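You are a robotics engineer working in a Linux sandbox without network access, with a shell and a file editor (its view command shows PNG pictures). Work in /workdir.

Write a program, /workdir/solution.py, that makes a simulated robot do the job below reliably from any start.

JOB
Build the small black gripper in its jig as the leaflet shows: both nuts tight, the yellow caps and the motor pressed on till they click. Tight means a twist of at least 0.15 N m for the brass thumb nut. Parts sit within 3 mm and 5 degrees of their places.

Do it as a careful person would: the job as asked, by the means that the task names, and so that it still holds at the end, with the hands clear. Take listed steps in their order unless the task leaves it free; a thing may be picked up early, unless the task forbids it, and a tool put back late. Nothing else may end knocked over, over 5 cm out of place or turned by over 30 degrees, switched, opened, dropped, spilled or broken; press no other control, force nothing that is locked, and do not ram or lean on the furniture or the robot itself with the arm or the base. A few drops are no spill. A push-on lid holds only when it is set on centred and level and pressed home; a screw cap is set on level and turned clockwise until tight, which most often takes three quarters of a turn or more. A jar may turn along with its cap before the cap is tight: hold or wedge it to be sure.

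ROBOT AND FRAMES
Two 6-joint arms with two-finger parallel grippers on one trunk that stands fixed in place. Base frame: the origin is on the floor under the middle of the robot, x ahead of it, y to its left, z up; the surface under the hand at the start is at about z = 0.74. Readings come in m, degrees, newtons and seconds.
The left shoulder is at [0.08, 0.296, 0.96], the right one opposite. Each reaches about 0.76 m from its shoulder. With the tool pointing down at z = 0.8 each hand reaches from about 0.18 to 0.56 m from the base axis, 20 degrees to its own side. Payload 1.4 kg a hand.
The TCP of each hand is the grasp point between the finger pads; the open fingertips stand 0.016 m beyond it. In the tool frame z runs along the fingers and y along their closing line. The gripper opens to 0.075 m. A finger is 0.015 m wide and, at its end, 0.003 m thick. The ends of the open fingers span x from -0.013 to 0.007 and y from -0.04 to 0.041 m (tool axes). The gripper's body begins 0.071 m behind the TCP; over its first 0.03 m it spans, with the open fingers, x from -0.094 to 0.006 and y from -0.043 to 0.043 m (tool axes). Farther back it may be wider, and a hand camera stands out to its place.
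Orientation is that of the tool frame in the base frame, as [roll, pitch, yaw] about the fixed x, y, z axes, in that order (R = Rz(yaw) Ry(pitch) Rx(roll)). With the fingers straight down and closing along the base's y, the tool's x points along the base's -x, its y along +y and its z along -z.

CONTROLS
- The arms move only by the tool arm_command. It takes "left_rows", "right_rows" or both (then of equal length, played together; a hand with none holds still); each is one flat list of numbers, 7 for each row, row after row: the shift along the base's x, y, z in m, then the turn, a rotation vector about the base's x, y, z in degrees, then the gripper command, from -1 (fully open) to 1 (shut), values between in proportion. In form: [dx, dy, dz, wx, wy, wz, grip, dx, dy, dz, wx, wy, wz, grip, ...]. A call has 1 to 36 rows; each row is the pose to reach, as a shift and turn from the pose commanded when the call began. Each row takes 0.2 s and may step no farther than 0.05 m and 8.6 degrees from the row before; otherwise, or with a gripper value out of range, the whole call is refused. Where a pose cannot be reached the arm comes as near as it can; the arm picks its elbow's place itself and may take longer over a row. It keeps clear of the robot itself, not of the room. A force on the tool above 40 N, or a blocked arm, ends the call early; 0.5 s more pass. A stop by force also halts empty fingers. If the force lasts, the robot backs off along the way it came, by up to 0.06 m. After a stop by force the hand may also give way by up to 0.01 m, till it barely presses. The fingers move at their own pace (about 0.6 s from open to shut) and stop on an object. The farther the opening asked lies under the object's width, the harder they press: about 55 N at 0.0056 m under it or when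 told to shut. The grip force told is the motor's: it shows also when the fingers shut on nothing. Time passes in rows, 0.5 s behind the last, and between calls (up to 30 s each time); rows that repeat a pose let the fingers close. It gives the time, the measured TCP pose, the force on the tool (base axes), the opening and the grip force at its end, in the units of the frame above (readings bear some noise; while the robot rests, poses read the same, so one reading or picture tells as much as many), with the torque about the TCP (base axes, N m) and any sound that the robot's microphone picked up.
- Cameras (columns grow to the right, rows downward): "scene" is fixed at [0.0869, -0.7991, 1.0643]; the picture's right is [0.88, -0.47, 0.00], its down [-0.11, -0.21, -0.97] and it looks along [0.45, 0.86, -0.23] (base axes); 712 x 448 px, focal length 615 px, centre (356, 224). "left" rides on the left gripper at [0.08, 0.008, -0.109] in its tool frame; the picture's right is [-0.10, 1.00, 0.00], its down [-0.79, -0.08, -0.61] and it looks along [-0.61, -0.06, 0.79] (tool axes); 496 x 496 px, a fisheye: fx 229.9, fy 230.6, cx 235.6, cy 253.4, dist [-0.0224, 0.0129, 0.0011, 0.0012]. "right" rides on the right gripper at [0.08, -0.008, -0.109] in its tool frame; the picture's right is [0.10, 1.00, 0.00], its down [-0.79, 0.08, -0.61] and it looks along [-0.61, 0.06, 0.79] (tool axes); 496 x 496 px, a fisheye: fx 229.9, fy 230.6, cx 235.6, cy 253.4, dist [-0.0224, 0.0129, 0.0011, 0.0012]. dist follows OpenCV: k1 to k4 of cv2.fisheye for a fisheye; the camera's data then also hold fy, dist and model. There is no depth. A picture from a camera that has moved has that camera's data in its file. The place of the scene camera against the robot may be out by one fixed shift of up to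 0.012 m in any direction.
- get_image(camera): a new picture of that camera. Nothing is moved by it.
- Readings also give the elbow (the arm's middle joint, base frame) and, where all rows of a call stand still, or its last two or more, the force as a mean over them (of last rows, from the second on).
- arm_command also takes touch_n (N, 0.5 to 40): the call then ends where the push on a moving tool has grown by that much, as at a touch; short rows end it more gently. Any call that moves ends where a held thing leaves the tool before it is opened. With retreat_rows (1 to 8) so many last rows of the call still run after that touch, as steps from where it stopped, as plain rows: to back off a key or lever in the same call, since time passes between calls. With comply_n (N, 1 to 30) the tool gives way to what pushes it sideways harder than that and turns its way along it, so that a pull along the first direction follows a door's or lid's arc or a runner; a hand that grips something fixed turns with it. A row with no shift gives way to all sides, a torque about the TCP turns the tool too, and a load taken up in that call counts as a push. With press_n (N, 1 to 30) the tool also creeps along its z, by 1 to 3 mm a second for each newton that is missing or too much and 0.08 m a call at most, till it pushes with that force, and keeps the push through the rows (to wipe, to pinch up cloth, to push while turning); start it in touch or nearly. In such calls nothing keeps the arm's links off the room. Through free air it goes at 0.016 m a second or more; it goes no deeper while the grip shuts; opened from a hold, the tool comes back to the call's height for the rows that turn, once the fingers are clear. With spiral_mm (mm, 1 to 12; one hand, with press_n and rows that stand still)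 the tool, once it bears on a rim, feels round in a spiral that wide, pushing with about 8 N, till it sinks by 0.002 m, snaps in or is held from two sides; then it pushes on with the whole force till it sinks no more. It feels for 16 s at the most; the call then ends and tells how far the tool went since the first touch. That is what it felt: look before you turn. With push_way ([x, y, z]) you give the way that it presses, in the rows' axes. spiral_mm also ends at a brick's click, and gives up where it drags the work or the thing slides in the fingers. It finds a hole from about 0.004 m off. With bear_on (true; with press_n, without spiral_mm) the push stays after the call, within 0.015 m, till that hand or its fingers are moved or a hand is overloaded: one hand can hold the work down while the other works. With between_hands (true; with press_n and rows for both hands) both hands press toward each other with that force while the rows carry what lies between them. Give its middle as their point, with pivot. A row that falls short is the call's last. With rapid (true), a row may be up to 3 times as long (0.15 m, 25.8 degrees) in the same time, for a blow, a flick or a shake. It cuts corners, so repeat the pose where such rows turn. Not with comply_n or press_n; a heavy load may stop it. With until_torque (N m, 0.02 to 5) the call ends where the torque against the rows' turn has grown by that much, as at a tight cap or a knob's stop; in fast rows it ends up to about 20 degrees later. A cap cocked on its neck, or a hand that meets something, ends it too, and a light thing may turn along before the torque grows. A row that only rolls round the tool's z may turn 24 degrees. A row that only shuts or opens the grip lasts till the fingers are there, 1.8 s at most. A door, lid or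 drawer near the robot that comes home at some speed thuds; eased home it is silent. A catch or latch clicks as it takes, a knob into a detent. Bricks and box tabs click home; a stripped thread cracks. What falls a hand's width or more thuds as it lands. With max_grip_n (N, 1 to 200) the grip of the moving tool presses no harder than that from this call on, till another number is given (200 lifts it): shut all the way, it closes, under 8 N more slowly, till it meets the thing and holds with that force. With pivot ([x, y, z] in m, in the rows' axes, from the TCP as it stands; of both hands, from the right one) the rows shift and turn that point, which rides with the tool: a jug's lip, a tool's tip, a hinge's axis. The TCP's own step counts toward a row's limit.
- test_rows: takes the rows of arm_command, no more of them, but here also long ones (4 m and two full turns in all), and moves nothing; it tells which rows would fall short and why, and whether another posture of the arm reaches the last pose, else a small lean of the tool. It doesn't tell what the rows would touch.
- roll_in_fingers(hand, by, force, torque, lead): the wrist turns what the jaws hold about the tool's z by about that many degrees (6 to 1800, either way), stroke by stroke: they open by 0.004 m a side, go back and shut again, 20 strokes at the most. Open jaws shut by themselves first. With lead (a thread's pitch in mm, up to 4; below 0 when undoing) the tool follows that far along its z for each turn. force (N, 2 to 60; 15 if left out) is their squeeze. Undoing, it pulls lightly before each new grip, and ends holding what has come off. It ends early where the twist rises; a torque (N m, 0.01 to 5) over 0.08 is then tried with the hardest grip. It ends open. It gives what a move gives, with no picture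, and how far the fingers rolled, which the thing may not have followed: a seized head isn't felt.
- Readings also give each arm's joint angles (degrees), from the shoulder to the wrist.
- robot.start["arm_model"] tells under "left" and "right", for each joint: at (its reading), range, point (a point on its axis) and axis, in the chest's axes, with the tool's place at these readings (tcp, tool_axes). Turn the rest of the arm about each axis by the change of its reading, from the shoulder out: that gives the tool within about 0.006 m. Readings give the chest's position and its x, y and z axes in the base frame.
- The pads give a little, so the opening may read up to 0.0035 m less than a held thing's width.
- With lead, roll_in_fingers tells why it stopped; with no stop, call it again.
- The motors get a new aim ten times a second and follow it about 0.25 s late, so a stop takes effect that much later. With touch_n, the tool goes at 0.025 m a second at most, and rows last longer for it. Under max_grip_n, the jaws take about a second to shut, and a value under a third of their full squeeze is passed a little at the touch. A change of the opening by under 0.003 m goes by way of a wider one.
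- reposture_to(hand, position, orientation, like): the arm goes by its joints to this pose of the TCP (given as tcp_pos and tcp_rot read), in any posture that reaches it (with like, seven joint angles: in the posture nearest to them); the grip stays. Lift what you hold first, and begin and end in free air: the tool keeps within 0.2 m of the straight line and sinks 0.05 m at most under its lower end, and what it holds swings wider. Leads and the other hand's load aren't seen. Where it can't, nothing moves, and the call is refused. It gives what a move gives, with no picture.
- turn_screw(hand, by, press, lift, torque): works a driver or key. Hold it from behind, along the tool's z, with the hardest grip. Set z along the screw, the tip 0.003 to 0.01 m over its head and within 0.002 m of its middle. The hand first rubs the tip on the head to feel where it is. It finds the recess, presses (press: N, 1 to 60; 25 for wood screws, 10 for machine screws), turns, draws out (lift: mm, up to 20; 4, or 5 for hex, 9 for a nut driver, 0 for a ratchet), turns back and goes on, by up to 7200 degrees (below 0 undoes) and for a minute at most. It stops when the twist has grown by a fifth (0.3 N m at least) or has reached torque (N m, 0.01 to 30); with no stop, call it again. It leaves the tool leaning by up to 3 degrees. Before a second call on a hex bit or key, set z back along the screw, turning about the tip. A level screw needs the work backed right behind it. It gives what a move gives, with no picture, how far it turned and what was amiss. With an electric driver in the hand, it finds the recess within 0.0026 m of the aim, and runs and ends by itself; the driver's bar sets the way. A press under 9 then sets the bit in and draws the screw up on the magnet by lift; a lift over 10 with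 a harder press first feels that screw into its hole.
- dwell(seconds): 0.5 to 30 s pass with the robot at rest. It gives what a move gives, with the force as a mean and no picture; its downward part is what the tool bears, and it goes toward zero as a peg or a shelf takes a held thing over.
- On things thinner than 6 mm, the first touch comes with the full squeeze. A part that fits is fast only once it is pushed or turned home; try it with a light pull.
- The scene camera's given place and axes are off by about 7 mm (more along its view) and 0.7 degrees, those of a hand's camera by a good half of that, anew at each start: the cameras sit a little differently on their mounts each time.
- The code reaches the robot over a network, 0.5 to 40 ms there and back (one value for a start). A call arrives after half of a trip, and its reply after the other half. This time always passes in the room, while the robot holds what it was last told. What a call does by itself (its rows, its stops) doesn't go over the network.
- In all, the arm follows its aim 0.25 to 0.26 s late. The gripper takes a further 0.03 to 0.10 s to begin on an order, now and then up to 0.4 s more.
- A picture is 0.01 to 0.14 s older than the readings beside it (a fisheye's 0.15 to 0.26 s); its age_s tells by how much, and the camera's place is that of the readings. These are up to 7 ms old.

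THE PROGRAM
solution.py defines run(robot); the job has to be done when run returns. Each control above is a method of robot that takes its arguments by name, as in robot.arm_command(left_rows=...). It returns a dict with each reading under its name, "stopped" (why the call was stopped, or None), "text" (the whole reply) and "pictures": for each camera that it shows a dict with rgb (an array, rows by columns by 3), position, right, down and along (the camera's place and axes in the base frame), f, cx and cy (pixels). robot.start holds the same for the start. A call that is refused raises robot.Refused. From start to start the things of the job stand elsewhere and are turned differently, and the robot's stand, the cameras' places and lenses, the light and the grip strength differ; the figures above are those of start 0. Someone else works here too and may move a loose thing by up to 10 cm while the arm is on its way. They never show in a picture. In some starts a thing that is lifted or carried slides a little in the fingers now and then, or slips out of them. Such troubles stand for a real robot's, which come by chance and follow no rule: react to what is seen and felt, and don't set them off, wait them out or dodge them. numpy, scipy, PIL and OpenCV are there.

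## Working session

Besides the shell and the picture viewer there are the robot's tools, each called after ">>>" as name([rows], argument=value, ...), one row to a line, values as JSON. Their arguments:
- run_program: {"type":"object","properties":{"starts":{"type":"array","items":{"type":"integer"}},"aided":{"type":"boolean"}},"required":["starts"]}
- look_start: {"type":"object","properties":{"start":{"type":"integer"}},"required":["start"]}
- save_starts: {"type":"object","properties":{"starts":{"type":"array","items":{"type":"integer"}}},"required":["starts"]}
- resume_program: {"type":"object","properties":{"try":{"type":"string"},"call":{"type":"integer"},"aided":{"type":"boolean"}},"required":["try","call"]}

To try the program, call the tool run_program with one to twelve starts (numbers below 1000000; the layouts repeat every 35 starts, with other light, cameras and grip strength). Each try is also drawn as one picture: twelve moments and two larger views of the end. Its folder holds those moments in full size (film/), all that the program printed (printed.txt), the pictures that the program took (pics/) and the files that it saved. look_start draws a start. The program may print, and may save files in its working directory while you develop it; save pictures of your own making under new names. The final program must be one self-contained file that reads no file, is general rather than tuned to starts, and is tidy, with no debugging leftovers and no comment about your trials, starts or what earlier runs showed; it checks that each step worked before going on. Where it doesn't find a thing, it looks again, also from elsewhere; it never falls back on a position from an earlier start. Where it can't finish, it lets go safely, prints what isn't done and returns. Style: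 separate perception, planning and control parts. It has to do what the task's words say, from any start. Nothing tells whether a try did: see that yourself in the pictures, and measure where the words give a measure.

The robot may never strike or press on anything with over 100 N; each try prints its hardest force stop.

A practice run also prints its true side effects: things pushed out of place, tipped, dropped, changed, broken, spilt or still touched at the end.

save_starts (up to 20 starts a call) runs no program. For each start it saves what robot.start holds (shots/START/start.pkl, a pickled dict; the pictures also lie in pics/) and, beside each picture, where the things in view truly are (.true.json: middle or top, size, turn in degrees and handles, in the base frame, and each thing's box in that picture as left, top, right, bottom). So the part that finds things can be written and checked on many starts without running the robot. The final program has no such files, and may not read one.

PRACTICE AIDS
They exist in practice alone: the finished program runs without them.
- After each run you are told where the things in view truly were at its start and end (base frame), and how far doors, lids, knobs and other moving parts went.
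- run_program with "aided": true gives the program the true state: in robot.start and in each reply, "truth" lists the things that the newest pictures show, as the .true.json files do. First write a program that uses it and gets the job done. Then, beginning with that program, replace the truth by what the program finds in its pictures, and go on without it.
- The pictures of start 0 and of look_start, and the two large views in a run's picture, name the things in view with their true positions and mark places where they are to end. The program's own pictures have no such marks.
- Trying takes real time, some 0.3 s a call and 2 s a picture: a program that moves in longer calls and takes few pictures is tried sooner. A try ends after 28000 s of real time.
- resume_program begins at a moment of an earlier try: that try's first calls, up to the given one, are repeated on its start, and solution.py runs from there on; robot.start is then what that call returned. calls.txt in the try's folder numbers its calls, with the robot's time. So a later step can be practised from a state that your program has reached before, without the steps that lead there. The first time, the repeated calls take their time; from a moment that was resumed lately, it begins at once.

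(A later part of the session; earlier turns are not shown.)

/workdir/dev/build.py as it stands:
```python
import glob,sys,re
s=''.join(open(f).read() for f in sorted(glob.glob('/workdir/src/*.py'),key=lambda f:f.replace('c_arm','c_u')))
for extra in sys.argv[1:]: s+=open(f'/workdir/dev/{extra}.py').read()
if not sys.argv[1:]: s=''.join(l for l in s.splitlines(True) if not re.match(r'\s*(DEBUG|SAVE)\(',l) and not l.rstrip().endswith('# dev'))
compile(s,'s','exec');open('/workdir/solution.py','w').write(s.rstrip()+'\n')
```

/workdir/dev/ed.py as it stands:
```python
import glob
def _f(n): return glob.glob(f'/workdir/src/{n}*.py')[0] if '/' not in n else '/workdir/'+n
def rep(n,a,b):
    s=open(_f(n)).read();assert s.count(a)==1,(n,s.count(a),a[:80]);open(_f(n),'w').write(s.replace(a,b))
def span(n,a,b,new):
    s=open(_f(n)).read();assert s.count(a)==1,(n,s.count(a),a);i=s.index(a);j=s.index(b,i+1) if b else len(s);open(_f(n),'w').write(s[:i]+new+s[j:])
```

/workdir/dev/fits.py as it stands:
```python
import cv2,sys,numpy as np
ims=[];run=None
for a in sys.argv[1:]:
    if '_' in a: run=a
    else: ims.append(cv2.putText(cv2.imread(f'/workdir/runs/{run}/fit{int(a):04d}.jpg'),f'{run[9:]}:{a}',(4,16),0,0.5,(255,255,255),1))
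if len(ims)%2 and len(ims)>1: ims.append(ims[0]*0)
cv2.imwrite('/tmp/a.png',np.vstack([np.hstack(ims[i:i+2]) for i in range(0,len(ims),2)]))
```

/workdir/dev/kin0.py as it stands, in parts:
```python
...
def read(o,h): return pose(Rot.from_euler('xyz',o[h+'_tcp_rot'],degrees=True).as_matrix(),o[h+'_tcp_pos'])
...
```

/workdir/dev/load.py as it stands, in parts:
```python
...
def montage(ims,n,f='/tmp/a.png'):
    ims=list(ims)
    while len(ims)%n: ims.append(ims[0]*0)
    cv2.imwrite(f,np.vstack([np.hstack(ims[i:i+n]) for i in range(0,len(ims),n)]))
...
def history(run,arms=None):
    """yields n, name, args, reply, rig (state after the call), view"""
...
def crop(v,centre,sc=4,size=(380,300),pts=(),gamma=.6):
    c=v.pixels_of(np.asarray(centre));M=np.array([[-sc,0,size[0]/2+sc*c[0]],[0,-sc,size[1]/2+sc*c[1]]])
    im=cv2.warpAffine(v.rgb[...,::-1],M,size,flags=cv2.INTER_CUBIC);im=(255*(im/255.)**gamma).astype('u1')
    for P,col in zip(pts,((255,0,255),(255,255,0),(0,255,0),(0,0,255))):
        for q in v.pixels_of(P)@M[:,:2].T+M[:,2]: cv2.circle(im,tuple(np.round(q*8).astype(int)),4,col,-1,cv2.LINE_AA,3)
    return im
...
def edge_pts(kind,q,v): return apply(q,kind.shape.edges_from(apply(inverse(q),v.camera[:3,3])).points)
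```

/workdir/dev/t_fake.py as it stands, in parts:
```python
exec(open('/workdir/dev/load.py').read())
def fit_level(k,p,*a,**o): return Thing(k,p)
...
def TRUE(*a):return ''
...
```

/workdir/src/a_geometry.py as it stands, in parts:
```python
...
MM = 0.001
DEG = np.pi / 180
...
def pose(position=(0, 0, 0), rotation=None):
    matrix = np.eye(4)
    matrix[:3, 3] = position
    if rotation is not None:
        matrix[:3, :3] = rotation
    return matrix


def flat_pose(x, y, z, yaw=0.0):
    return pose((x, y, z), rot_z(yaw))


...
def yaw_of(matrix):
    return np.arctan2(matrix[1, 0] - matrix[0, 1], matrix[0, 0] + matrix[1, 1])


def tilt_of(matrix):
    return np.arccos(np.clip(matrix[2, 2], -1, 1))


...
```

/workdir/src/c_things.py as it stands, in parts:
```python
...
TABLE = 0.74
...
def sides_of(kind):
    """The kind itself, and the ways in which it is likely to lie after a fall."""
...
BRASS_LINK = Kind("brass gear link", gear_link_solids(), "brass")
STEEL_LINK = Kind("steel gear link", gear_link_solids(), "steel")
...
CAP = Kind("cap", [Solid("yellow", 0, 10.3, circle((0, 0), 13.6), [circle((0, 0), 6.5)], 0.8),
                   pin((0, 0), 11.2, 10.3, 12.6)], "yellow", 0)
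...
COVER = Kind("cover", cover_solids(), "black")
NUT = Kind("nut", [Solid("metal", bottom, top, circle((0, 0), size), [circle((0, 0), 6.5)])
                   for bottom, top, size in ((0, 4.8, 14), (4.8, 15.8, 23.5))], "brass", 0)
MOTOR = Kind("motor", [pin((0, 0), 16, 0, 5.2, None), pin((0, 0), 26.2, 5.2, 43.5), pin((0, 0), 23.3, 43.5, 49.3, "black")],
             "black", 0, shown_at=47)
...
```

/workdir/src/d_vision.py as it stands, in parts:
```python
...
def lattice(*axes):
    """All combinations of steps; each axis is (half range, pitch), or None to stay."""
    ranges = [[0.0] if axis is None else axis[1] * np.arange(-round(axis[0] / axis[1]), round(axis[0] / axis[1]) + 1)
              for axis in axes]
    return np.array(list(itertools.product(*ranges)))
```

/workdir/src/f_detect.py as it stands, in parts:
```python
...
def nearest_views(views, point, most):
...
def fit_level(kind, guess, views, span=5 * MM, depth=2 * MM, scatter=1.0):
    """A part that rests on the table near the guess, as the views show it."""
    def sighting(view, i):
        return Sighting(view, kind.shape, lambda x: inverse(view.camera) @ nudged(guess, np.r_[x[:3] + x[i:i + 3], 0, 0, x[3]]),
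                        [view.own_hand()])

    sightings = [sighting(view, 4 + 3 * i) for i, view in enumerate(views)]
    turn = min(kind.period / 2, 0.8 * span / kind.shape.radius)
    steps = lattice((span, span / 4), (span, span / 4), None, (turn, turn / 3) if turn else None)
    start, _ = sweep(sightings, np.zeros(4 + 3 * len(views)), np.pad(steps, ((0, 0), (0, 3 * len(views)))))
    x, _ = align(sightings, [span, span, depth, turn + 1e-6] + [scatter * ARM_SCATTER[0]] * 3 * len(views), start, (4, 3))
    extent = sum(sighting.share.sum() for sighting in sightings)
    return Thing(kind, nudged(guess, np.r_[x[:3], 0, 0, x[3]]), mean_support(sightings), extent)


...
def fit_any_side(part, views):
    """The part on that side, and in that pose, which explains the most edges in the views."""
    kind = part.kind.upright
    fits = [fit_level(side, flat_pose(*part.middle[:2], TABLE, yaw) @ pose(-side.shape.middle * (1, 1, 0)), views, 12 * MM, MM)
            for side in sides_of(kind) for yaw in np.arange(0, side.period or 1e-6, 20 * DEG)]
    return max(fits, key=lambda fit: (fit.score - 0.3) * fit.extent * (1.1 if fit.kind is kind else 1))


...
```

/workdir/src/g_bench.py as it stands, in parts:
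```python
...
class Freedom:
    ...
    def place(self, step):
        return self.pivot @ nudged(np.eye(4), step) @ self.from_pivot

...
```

>>> resume_program(try="028_start78", call=45, aided=true)

```text
start 78: the program ran to its end; ended at 925 s after 502 calls; force stops 0; side effects: none; picture: runs/031_start78/film.png
truly, at the start (base frame, m): gripper body middle [0.597, 0.274, 0.757], turned -83.0 degrees; brass gear link middle [0.491, 0.351, 0.752], turned -92.0 degrees; idler link middle [0.411, 0.365, 0.752], turned -31.0 degrees; left gripper finger middle [0.671, 0.516, 0.753], turned -108.0 degrees; finger pad middle [0.546, 0.426, 0.748], turned -94.0 degrees; steel gear link middle [0.458, -0.179, 0.752], turned -52.0 degrees; idler link middle [0.556, -0.065, 0.752], turned -130.0 degrees; right gripper finger middle [0.588, -0.297, 0.753], turned 71.0 degrees; finger pad middle [0.385, -0.173, 0.748], turned -150.0 degrees; drive pinion middle [0.431, 0.173, 0.751], turned 44.0 degrees; gear sensor middle [0.46, -0.071, 0.744], turned -129.0 degrees; gripper cover middle [0.601, -0.184, 0.743], turned -1.0 degrees; pin cap middle [0.457, 0.255, 0.746], turned -97.0 degrees; pin cap middle [0.405, 0.469, 0.746], turned 165.0 degrees; brass thumb nut middle [0.361, -0.299, 0.748], turned -100.0 degrees; pin cap middle [0.395, -0.023, 0.746], turned 167.0 degrees
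truly, at the end (base frame, m): 
real 776 cpu 55
```

```bash
cd /workdir && cat > dev/tl <<'E'
#!/bin/bash
dev/lg $1 $2 $3 | grep -v "touch\|floor\|SAVED\| set " | sed -e 's/array//g; s/np.float64//g; s/[(),]//g; s/shut \([0-9.]*\) .*\] \([.0-9]*\) \(TRUE.*\)\?$/shut \1 \2/' | cut -c1-120
E
chmod +x dev/tl; dev/tl 031_start78; grep -A12 Traceback runs/031_start78/log.txt | tail -30
```

```text
 45 resumed /workdir/runs/028_start78/state0045.pkl .33
 45 NOTE TOPPLE motor 60
 45 == body left 26.60 10.00 False 1.00
 49 hover [-.7 .5 1.5 4.6] .58
 59 shut 25.60 .51
 79 search .39 [334.1 13.0 752.9] .69 [-1.0 0 0] 
 80 == motor left 26.60 35.00 False 1.82
 83 hover [.4 -1.6 -.1 .5] .58
 93 shut 25.60 .62
113 search .64 [365.2 171.2 763.1] .60 [0 0 1.0] 
113 NOTE TOPPLE steel gear link 87 55
113 == body right 5.80 35.00 False 1.82
117 hover [-.8 -.1 .1 -.2] .55
123 shut 4.70 .53
144 search .21 [336.5 11.9 756.9] .59 [-.3 -1.0 0] TRUE [-4.5 1.1 -3.9 -89.6 90.0]
145 cannot topple
157 search .26 [336.1 12.0 757.2] .60 [-.3 -1.0 0] TRUE [-4.1 1.0 -4.2 -89.5 90.0]
158 == right gear link right 5.80 -30.00 False 2.62
162 hover [.2 2.4 -.5 0] .73
169 shut 4.70 .74
190 search .58 [330.5 6.6 751.3] .67 [0 0 1.0] TRUE [-4.5 1.4 .7 -.1 0]
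190 NOTE TOPPLE nut 87 86
190 == body right 23.50 -30.00 False 3.38
194 hover [-1.6 0 -.2 -.1] .85
203 shut 22.40 .70
223 search .50 [336.3 -50.6 750.6] .64 [-1.0 0 0] TRUE [-4.3 -1.4 .4 90.1 90.0]
224 == body right 23.50 10.00 False 4.28
227 hover [-.1 .1 -.6 -.4] .74
236 shut 21.10 .85
244 == body right 23.50 -37.00 False 3.28
247 hover [-1.8 .2 -.2 .1] .76
255 shut 21.30 .78
275 search .48 [332.5 -52.1 743.4] .59 [0 0 1.0] 
276 NOTE TOPPLE brass gear link 110
276 == body left 5.80 40.00 False 2.18
280 hover [-.2 .1 -.1 0] .63
286 shut 4.70 .64
306 search .25 [329.1 333.1 755.9] .57 [-.3 1.0 0] 
307 == left gear link left 5.80 -30.00 False 2.62
310 hover [.5 .1 0 .1] .60
317 shut 4.70 .61
337 search .50 [375.4 74.0 751.6] .64 [0 0 1.0] 
337 NOTE TOPPLE cap 87
337 == body right 13.60 10.00 False 3.63
341 hover [.1 .4 .3 .7] .61
351 shut 12.50 .59
359 == body right 13.60 -30.00 False 2.62
362 hover [1.2 .3 .9 -13.8] .52
370 shut 12.70 .43
390 search .59 [394.1 -315.9 746.0] .75 [0 0 -1.0] 
391 == left idler cap right 13.60 10.00 False 4.28
394 hover [-.4 -.2 0 9.7] .80
401 shut 12.70 .55
409 == left idler cap right 13.60 -37.00 False 3.28
412 hover [-.7 .6 .3 10.0] .68
419 shut 12.30 .52
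439 search .52 [279.6 -37.7 745.3] .53 [0 0 -1.0] 
439 == left idler cap right 13.60 .00 False 4.33
442 hover [.9 -.5 0 -17.0] .42
447 shut 16.50
451 setback the fingers missed the part
466 search .53 [279.9 -38.2 745.9] .55 [-1.0 0 0] 
466 == left idler cap right 13.60 10.00 False 4.28
469 hover [.6 -.2 -.2 2.4] .58
477 shut 12.50 .66
486 == left idler cap right 13.60 -37.00 False 3.28
489 hover [-2.0 1.4 0 .3] .52
497 shut 12.70 .36
515 search .66 [275.9 -40.0 746.2] .67 [0 0 1.0] 
515 NOTE TOPPLE cover 40
515 == body right 54.00 10.00 False 1.05
518 hover [-.3 -.1 -.9 .2] .73
525 shut 53.00 .61
546 search .75 [336.6 271.3 742.0] .76 [0 0 1.0] TRUE [-5.6 -.3 1.0 -.1 0]
```

```bash
cd /workdir && cat > /tmp/v.py <<'E'
exec(open('/workdir/dev/load.py').read())
V={n:v for n,name,k,o,rig,v in history('031_start78') if v is not None}
ims=[]
for n,kind,m in ((275,NUT,(332.5,-52.1)),(223,NUT,(336.3,-50.6)),(439,CAP,(279.6,-37.7)),(390,CAP,(394.1,-315.9)),(515,CAP,(276,-40)),(113,MOTOR,(365,171))):
    m=np.r_[np.array(m)*MM,.748];views=nearest_views([V[k] for k in sorted(V) if k<=n][-4:],m,3)
    best=[]
    for side in sides_of(kind):
        F=[fit_level(side, flat_pose(*m[:2], TABLE, yaw) @ pose(-side.shape.middle * (1, 1, 0)), views, 12 * MM, MM) for yaw in np.arange(0, side.period or 1e-6, 20 * DEG)]
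        f=max(F,key=lambda f:(f.score-.3)*f.extent);best.append(f)
    print(n,[(round(tilt_of(f.kind.rest)/DEG),'%.2f %d %d z%.1f'%(f.score,f.extent,(f.score-.3)*f.extent,(f.place[2,3]-TABLE)/MM)) for f in best])
    if n in(275,439):
        for f in (best[0],best[1],best[2]): ims+=[crop(v,m,5,(250,220),[edge_pts(f.kind,f.place,v)],.8) for v in views[:2]]
montage(ims,6)
E
python /tmp/v.py
```

```text
275 [(0, '0.40 181 18 z-0.9'), (180, '0.57 215 57 z0.0'), (45, '0.45 176 27 z0.3'), (90, '0.39 167 15 z-1.2')]
223 [(0, '0.30 179 0 z-0.0'), (180, '0.33 213 5 z0.1'), (45, '0.40 185 18 z-0.6'), (90, '0.64 137 47 z-1.2')]
439 [(0, '0.46 243 39 z0.3'), (90, '0.55 187 46 z-0.9'), (180, '0.53 205 47 z-1.0')]
390 [(0, '0.59 247 70 z1.6'), (90, '0.48 181 31 z0.3'), (180, '0.75 210 94 z-0.2')]
515 [(0, '0.45 221 33 z-0.0'), (90, '0.32 185 4 z-0.9'), (180, '0.46 194 30 z-1.0')]
113 [(0, '0.60 447 135 z-1.5'), (90, '0.22 368 -30 z2.2')]
```

View /tmp/a.png

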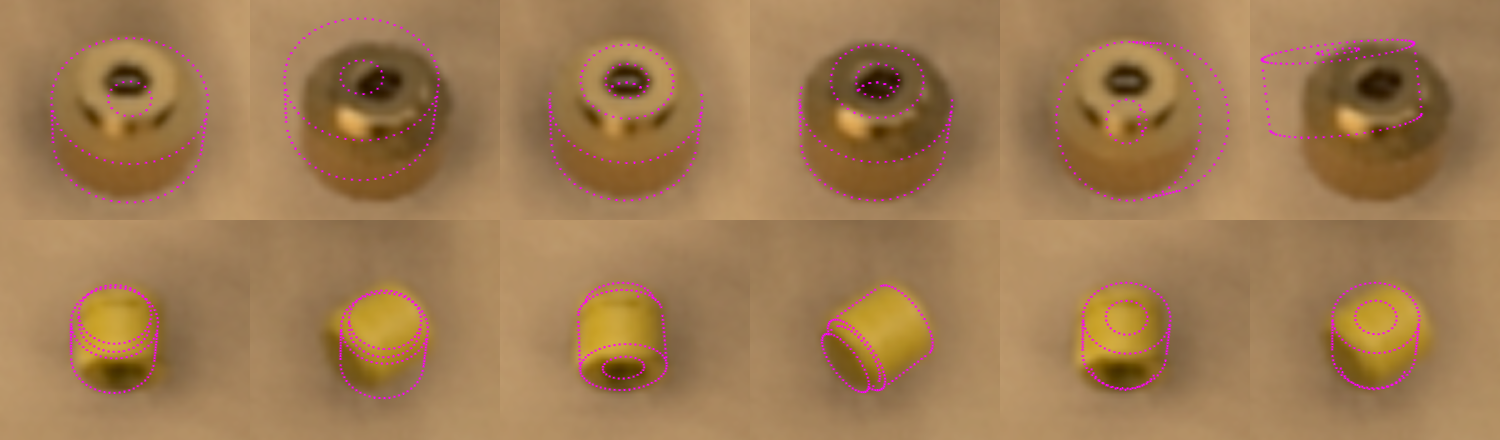

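```bash
cd /workdir && python - <<'E'
exec(open('/workdir/dev/ed.py').read())
rep('f_','''    turn = min(kind.period / 2, 0.8 * span / kind.shape.radius)
    steps = lattice((span, span / 4), (span, span / 4), None,''','''    turn, pitch = min(kind.period / 2, 0.8 * span / kind.shape.radius, 20 * DEG), min(span / 4, 1.5 * MM)
    steps = lattice((span, pitch), (span, pitch), None,''')
rep('f_','views, 12 * MM, MM)','views, 12 * MM, 0.3 * MM)')
E
cat > /tmp/v.py <<'E'
exec(open('/workdir/dev/load.py').read())
V={n:v for n,name,k,o,rig,v in history('031_start78') if v is not None}
rng=np.random.default_rng(1)
for n,kind,m,tr in ((275,NUT,(332.5,-52.1),180),(223,NUT,(336.3,-50.6),90),(439,CAP,(279.6,-37.7),90),(466,CAP,(279.6,-37.7),90),(390,CAP,(394.1,-315.9),180),(515,CAP,(276,-40),0),(113,MOTOR,(365,171),0),(79,MOTOR,(334,13),90),(190,STEEL_LINK,(330,6),0),(306,BRASS_LINK,(329,333),90),(546,COVER,(336,271),0)):
  for rep in range(2):
    t=time.time()
    c=np.r_[(np.array(m)+rng.normal(0,4,2))*MM,.748];views=nearest_views([V[k] for k in sorted(V) if k<=n][-4:],c,3)
    best=[]
    for side in sides_of(kind):
        F=[fit_level(side, flat_pose(*c[:2], TABLE, yaw) @ pose(-side.shape.middle * (1, 1, 0)), views, 12 * MM, .3*MM) for yaw in np.arange(0, side.period or 1e-6, 20 * DEG)]
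        f=max(F,key=lambda f:(f.score-.3)*f.extent);best.append(f)
    print(n,tr,[(round(tilt_of(f.kind.rest)/DEG),'%.2f %d y%d'%(f.score,(f.score-.3)*f.extent,yaw_of(f.place)/DEG)) for f in best],'%.1f'%(time.time()-t))
E
python /tmp/v.py | tr -d "'(,"
```

```text
275 180 [0 0.53 41 y0) 180 0.57 57 y28) 45 0.45 27 y123) 90 0.39 14 y118)] 3.2
275 180 [0 0.48 33 y0) 180 0.55 55 y-96) 45 0.44 27 y-74) 90 0.43 20 y117)] 3.0
223 90 [0 0.34 6 y0) 180 0.34 8 y-56) 45 0.41 21 y-79) 90 0.71 57 y-90)] 3.2
223 90 [0 0.30 0 y0) 180 0.33 5 y-92) 45 0.40 17 y-151) 90 0.63 45 y-90)] 3.0
439 90 [0 0.46 39 y0) 90 0.55 46 y122) 180 0.52 46 y175)] 1.8
439 90 [0 0.46 39 y0) 90 0.55 46 y122) 180 0.53 46 y170)] 1.7
466 90 [0 0.47 41 y0) 90 0.54 46 y122) 180 0.50 41 y139)] 1.9
466 90 [0 0.47 41 y0) 90 0.54 45 y122) 180 0.50 42 y-4)] 1.8
390 180 [0 0.58 68 y0) 90 0.48 31 y-116) 180 0.75 94 y-116)] 2.1
390 180 [0 0.58 68 y0) 90 0.48 32 y-116) 180 0.75 94 y-118)] 2.2
515 0 [0 0.45 33 y0) 90 0.34 7 y165) 180 0.46 30 y-1)] 2.1
515 0 [0 0.45 33 y0) 90 0.33 6 y166) 180 0.46 30 y-101)] 2.0
113 0 [0 0.60 134 y0) 90 0.22 -30 y175)] 1.3
113 0 [0 0.60 134 y0) 90 0.22 -28 y173)] 1.3
79 90 [0 0.20 -45 y0) 90 0.66 142 y61)] 1.3
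79 90 [0 0.17 -59 y0) 90 0.66 142 y61)] 1.2
190 0 [0 0.67 228 y-14) 164 0.45 84 y-8) 90 0.29 -4 y65) 90 0.30 -2 y-106) 123 0.32 9 y-114)] 6.2
190 0 [0 0.67 229 y-14) 164 0.45 84 y-8) 90 0.29 -7 y65) 90 0.30 -1 y-105) 123 0.33 14 y73)] 6.2
306 90 [0 0.29 -7 y-170) 164 0.26 -20 y165) 90 0.45 78 y-77) 90 0.57 152 y101) 123 0.35 24 y95)] 6.5
306 90 [0 0.30 -2 y-174) 164 0.27 -16 y-175) 90 0.43 69 y-78) 90 0.57 151 y101) 123 0.33 16 y99)] 5.5
546 0 [0 0.76 321 y122) 180 0.70 273 y-57)] 2.0
546 0 [0 0.76 321 y122) 180 0.69 272 y-57)] 1.9
```

```bash
cd /workdir && python - <<'E'
exec(open('/workdir/dev/ed.py').read())
rep('f_','(fit.score - 0.3) * fit.extent','(fit.score - 0.34) * fit.extent')
E
dev/st 028_start86 "right pad" | grep -v "held\|stir 14" | cut -c1-170 | head -90
```

```text
492 == right pad right 15.00 45.00 True 4.60
495 hover [1.0 .1 -1.5 .3] .72
499 floor -1.21 [-1.7 .2 2.0 .2 -.2 -.1]
502 shut 14.30 [-1.0 0 -.3 0 .2 0] [.2 0 -.9 .2 .2 -.2] .59 TRUE [.7 14.0 1.8 2.6 1.0]
506 watch [.5 -.1 -1.1 .3 .3 -.2] TRUE [-4.4 15.8 .3 2.3 1.0] seat [.6 -.1 0] cam [.4 .1 .4]
508 watch [.8 0 -.9 .2 -.2 -.1] TRUE [-6.1 18.0 -1.3 2.8 1.0] seat [.6 0 0] cam [-1.0 1.8 .3]
510 peck [0 0 0] [.2 2.9 16.5]
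514 peck [-2.0 0 0] [.5 .9 15.8]
518 peck [2.0 0 0] [3.7 .9 17.3]
522 peck [-4.0 0 0] [-1.0 .3 17.8]
526 peck [4.0 0 0] [5.5 1.3 17.5]
529 watch [1.0 0 -1.1 .2 0 -.4] TRUE [-4.7 15.5 1.0 2.2 1.0] seat [3.8 1.5 0] cam [1.0 -.4 .7]
531 peck [0 -1.0 0] [1.9 .5 16.4]
535 peck [.5 1.0 0] [2.7 1.2 16.7]
539 peck [-2.0 1.0 0] [1.3 .6 17.8]
543 peck [2.5 -1.0 0] [3.9 -.1 16.1]
547 peck [-2.5 -1.0 0] [.4 -.6 16.8]
550 watch [1.1 0 -1.2 .2 .3 -.3] TRUE [-5.7 16.9 .6 2.4 0] seat [3.8 2.0 0] cam [.2 .7 .6]
552 peck [2.5 1.5 0] [4.0 2.1 16.2]
556 peck [-6.0 0 0] [-3.1 2.0 16.6]
560 peck [6.0 0 0] [7.4 .2 16.4]
564 peck [-4.0 1.5 0] [-1.2 2.6 17.4]
568 peck [1.0 -2.0 0] [2.6 -.8 17.0]
568 setback the part does not go on
574 set [.1 .2 -.2 .1 -.2 0] 13.90
578 == right pad right 15.00 50.00 True 4.98
580 hover [1.3 0 -1.5 .2] .66
584 floor -1.13 [-1.9 -.2 2.0 .1 -.1 -.3]
587 shut 13.90 [.4 0 1.3 0 0 0] [-.3 .1 .7 0 1.0 -.2] .68 TRUE [1.7 13.2 1.8 1.7 0]
591 watch [-1.5 -.1 .9 -.2 1.3 0] TRUE [-2.0 15.7 0 2.2 1.0] seat [3.3 2.2 0] cam [-.1 -.3 -.1]
593 watch [-.7 -.1 .6 0 1.6 -.1] TRUE [-3.4 17.8 .5 1.8 1.0] seat [3.0 1.1 0] cam [-.1 2.1 2.0]
595 peck [0 0 0] [.4 1.1 17.4]
599 peck [-2.0 0 0] [.3 1.0 17.4]
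603 peck [2.0 0 0] [4.8 .9 18.7]
607 peck [-4.0 0 0] [.1 -1.0 18.6]
611 peck [4.0 0 0] [6.1 .9 18.3]
614 watch [-1.3 -.1 .6 0 1.6 -.1] TRUE [-2.0 15.2 .7 1.8 2.0] seat [3.7 1.3 0] cam [.6 -.4 .9]
616 peck [0 -1.0 0] [2.6 -.5 17.5]
620 peck [.5 1.0 0] [2.7 .4 17.0]
624 peck [-2.0 1.0 0] [1.2 1.1 16.8]
628 peck [2.5 -1.0 0] [4.5 .5 17.4]
632 peck [-2.5 -1.0 0] [.7 -1.3 17.6]
635 watch [-.6 0 .6 0 1.6 -.1] TRUE [-4.0 18.2 1.0 2.6 2.0] seat [1.9 .5 0] cam [-.6 2.4 .7]
637 peck [2.5 1.5 0] [6.0 3.3 17.7]
641 peck [-6.0 0 0] [-2.0 1.3 16.2]
645 peck [6.0 0 0] [8.2 1.1 17.1]
649 peck [-4.0 1.5 0] [-.3 1.2 15.8]
653 peck [1.0 -2.0 0] [3.7 -.7 17.4]
653 setback the part does not go on
659 set [.1 -.6 .2 0 -.4 0] 13.90
663 == right pad right 15.00 45.00 True 6.10
665 hover [4.9 -2.9 -1.3 0] .71
669 floor -1.33 [-.3 -.2 2.0 .1 -.1 0]
674 shut 13.90 [.3 0 -.2 0 0 0] [1.1 .1 -.9 0 0 -.4] .58 TRUE [-.8 13.1 2.1 2.7 0]
678 watch [1.1 0 -1.0 0 0 -.3] TRUE [-5.4 15.8 1.5 2.4 1.0] seat [3.0 2.1 0] cam [.4 .2 .9]
680 watch [1.4 .1 -1.0 0 -.1 -.2] TRUE [-6.4 17.2 .9 2.5 1.0] seat [2.8 2.2 0] cam [-.8 2.0 .1]
682 peck [0 0 0] [1.9 .4 15.5]
686 peck [-2.0 0 0] [-.7 .5 7.7]
687 stir -1.00 1.50 1.00 [1.3 -.3 -1.2 .1 -.4 -.1]
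688 stir 1.00 .00 1.00 [2.6 1.3 5.8 .4 -.6 -.1]
693 seated [1.4 .1 -.5 -.1 -.5 0] .79 True TRUE [-3.4 16.1 .7 1.7 0]
```

```bash
cd /workdir && cat dev/sm.py; python dev/sm.py 028; python dev/fits.py 028_start86 508 529 593 614 635 680
```

```text
import sys,re,glob
for d in sorted(sum([glob.glob(f'/workdir/runs/{a}*') for a in sys.argv[1:]],[])):
    out=[];n=0;first=None
    for l in open(d+'/log.txt'):
        w=l.split()
        if len(w)<2: continue
        if w[1]=='==':
            m=re.match(r'\s*\d+ == (.*) (left|right) ([\d.]+) (-?[\d.]+) (\w+)',l)
            out.append(' '+''.join(x[0] for x in m[1].split()[:-1])+m[1].split()[-1][:3].title()+('' if m[5]=='True' else '>'))
        elif w[1]=='peck': out.append('.')
        elif w[1]=='setback': out.append('[%s@%s]'%(' '.join(w[-2:]),w[0]))
        elif w[1]=='SAVED' and w[2]=='dropped': out.append('[DROP@%s]'%w[0])
        elif w[1]=='NOTE': out.append('[%s@%s]'%(' '.join(w[2:]),w[0]))
        elif 'heard' in l and 'snap' not in l: out.append('{%s@%s}'%(l.split('heard: ')[1].split()[0],w[0]))
        elif re.match(r'\S*(Error|Lost|Setback)',w[0]): out.append(' !'+l[:50].strip())
    print(d.split('start')[1]+':',re.sub(r'\.+',lambda m:'' if len(m[0])==1 else str(len(m[0])),''.join(out)))
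70:  Bod> Bod3 lgLin> lgLin[it did@115] lgLin2 rgLin liLin riLin> riLin Sen Pin2 lFin> lFin rFin liCap lgCap riCap4 rgCap4 lPad4 rPad Cov lNut[tight 56@708] rNut[tight 61@859] Mot[DONE@885]
71:  Bod3 lgLin rgLin liLin> liLin riLin> riLin Sen Pin lFin> lFin rFin liCap lgCap riCap rgCap lPad rPad Cov> Cov lNut[tight 56@651] rNut[tight 61@804] Mot[DONE@829]
72:  Bod lgLin rgLin> rgLin2 liLin riLin> riLin Sen Pin2 lFin> lFin rFin liCap lgCap riCap2 rgCap lPad2 rPad> rPad2 Cov> Cov lNut[tight 61@687] rNut[tight 61@843] Mot[DONE@868]
77:  Bod lgLin> lgLin rgLin>[it did@110] rgLin> rgLin liLin riLin> riLin Sen Pin lFin rFin liCap lgCap riCap rgCap lPad rPad Cov lNut[tight 56@632] rNut> rNut[tight 56@802] Mot[DONE@827]
78:  Bod lgLin rgLin2 liLin2 riLin> riLin Sen Pin2 lFin> lFin rFin>[it did@303] rFin>[it did@308] rFin> rFin liCap lgCap riCap rgCap lPad rPad Cov> Cov lNut> lNut[tight 56@705] rNut[tight 60@870] Mot[DONE@898]
80:  Bod lgLin> lgLin rgLin> rgLin4 liLin riLin Sen Pin2 lFin rFin> rFin liCap lgCap riCap rgCap lPad rPad> rPad Cov> Cov[slid@537] lNut[tight 57@697] rNut[tight 56@845] Mot> Mot[DONE@890]
82:  Bod> Bod lgLin> lgLin rgLin> rgLin2 liLin riLin> riLin Sen4 Pin2 lFin rFin> rFin liCap lgCap riCap rgCap lPad rPad Cov lNut[tight 56@682] rNut[tight 60@844] Mot[DONE@871]
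83:  Bod lgLin rgLin> rgLin2 liLin riLin Sen Pin lFin rFin> rFin3 liCap[it did@319] liCap lgCap riCap rgCap lPad[reseat@438] lPad> lPad2 rPad>[it was@490][of reach@493] rPad> rPad[its seat@539][of reach@541][cut short@542][resurvey 1@561][resurvey 1@581][resurvey 0@601]
86:  Bod> Bod lgLin rgLin> rgLin[it did@130] rgLin> rgLin liLin riLin Sen Pin4 lFin rFin> rFin liCap lgCap riCap rgCap lPad> lPad rPad15[go on@568] rPad15[go on@653] rPad2 Cov> Cov lNut[tight 58@883] rNut[tight 57@1031] Mot[DONE@1057]
87:  Bod lgLin>[the fingers@82] lgLin[it was@91] lgLin>[it was@101] lgLin>[it was@111] lgLin>[it was@121] lgLin>[it was@131] lgLin>[it was@141] lgLin>[it was@151] lgLin>[it was@161] lgLin>[it was@171] lgLin>[it was@181] lgLin>[it was@191] lgLin>[it was@201] lgLin>[it was@211] lgLin>[it was@221] lgLin>[it was@231] lgLin>[it was@241] lgLin>[it was@251] lgLin[it was@261] lgLin>[it was@271]
88:  Bod> Bod3 lgLin> lgLin rgLin liLin riLin> riLin Sen Pin2 lFin> lFin rFin> rFin liCap2 lgCap riCap rgCap lPad rPad Cov> Cov6 lNut2[tight 56@723] rNut[tight 56@869] Mot[DONE@895]
89:  Bod lgLin> lgLin rgLin liLin> liLin riLin> riLin Sen> Sen3 Pin lFin2 rFin> rFin liCap2 lgCap riCap> riCap rgCap> rgCap lPad rPad> rPad Cov lNut2[tight 58@752] rNut[tight 56@898] Mot[DONE@925]
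```

View /tmp/a.png

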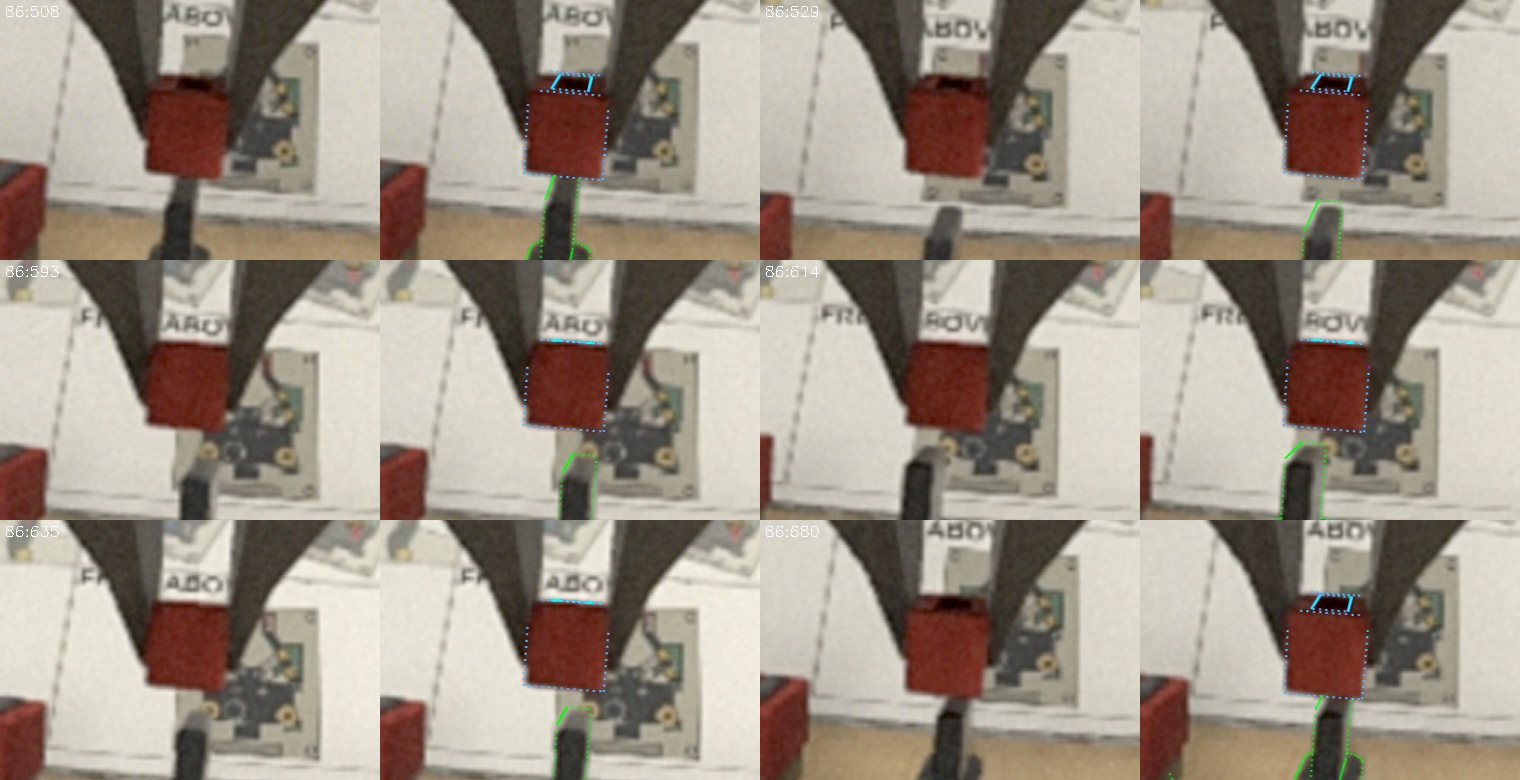

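```bash
cd /workdir && python dev/build.py x1 harness
```

```text
(no output)
```

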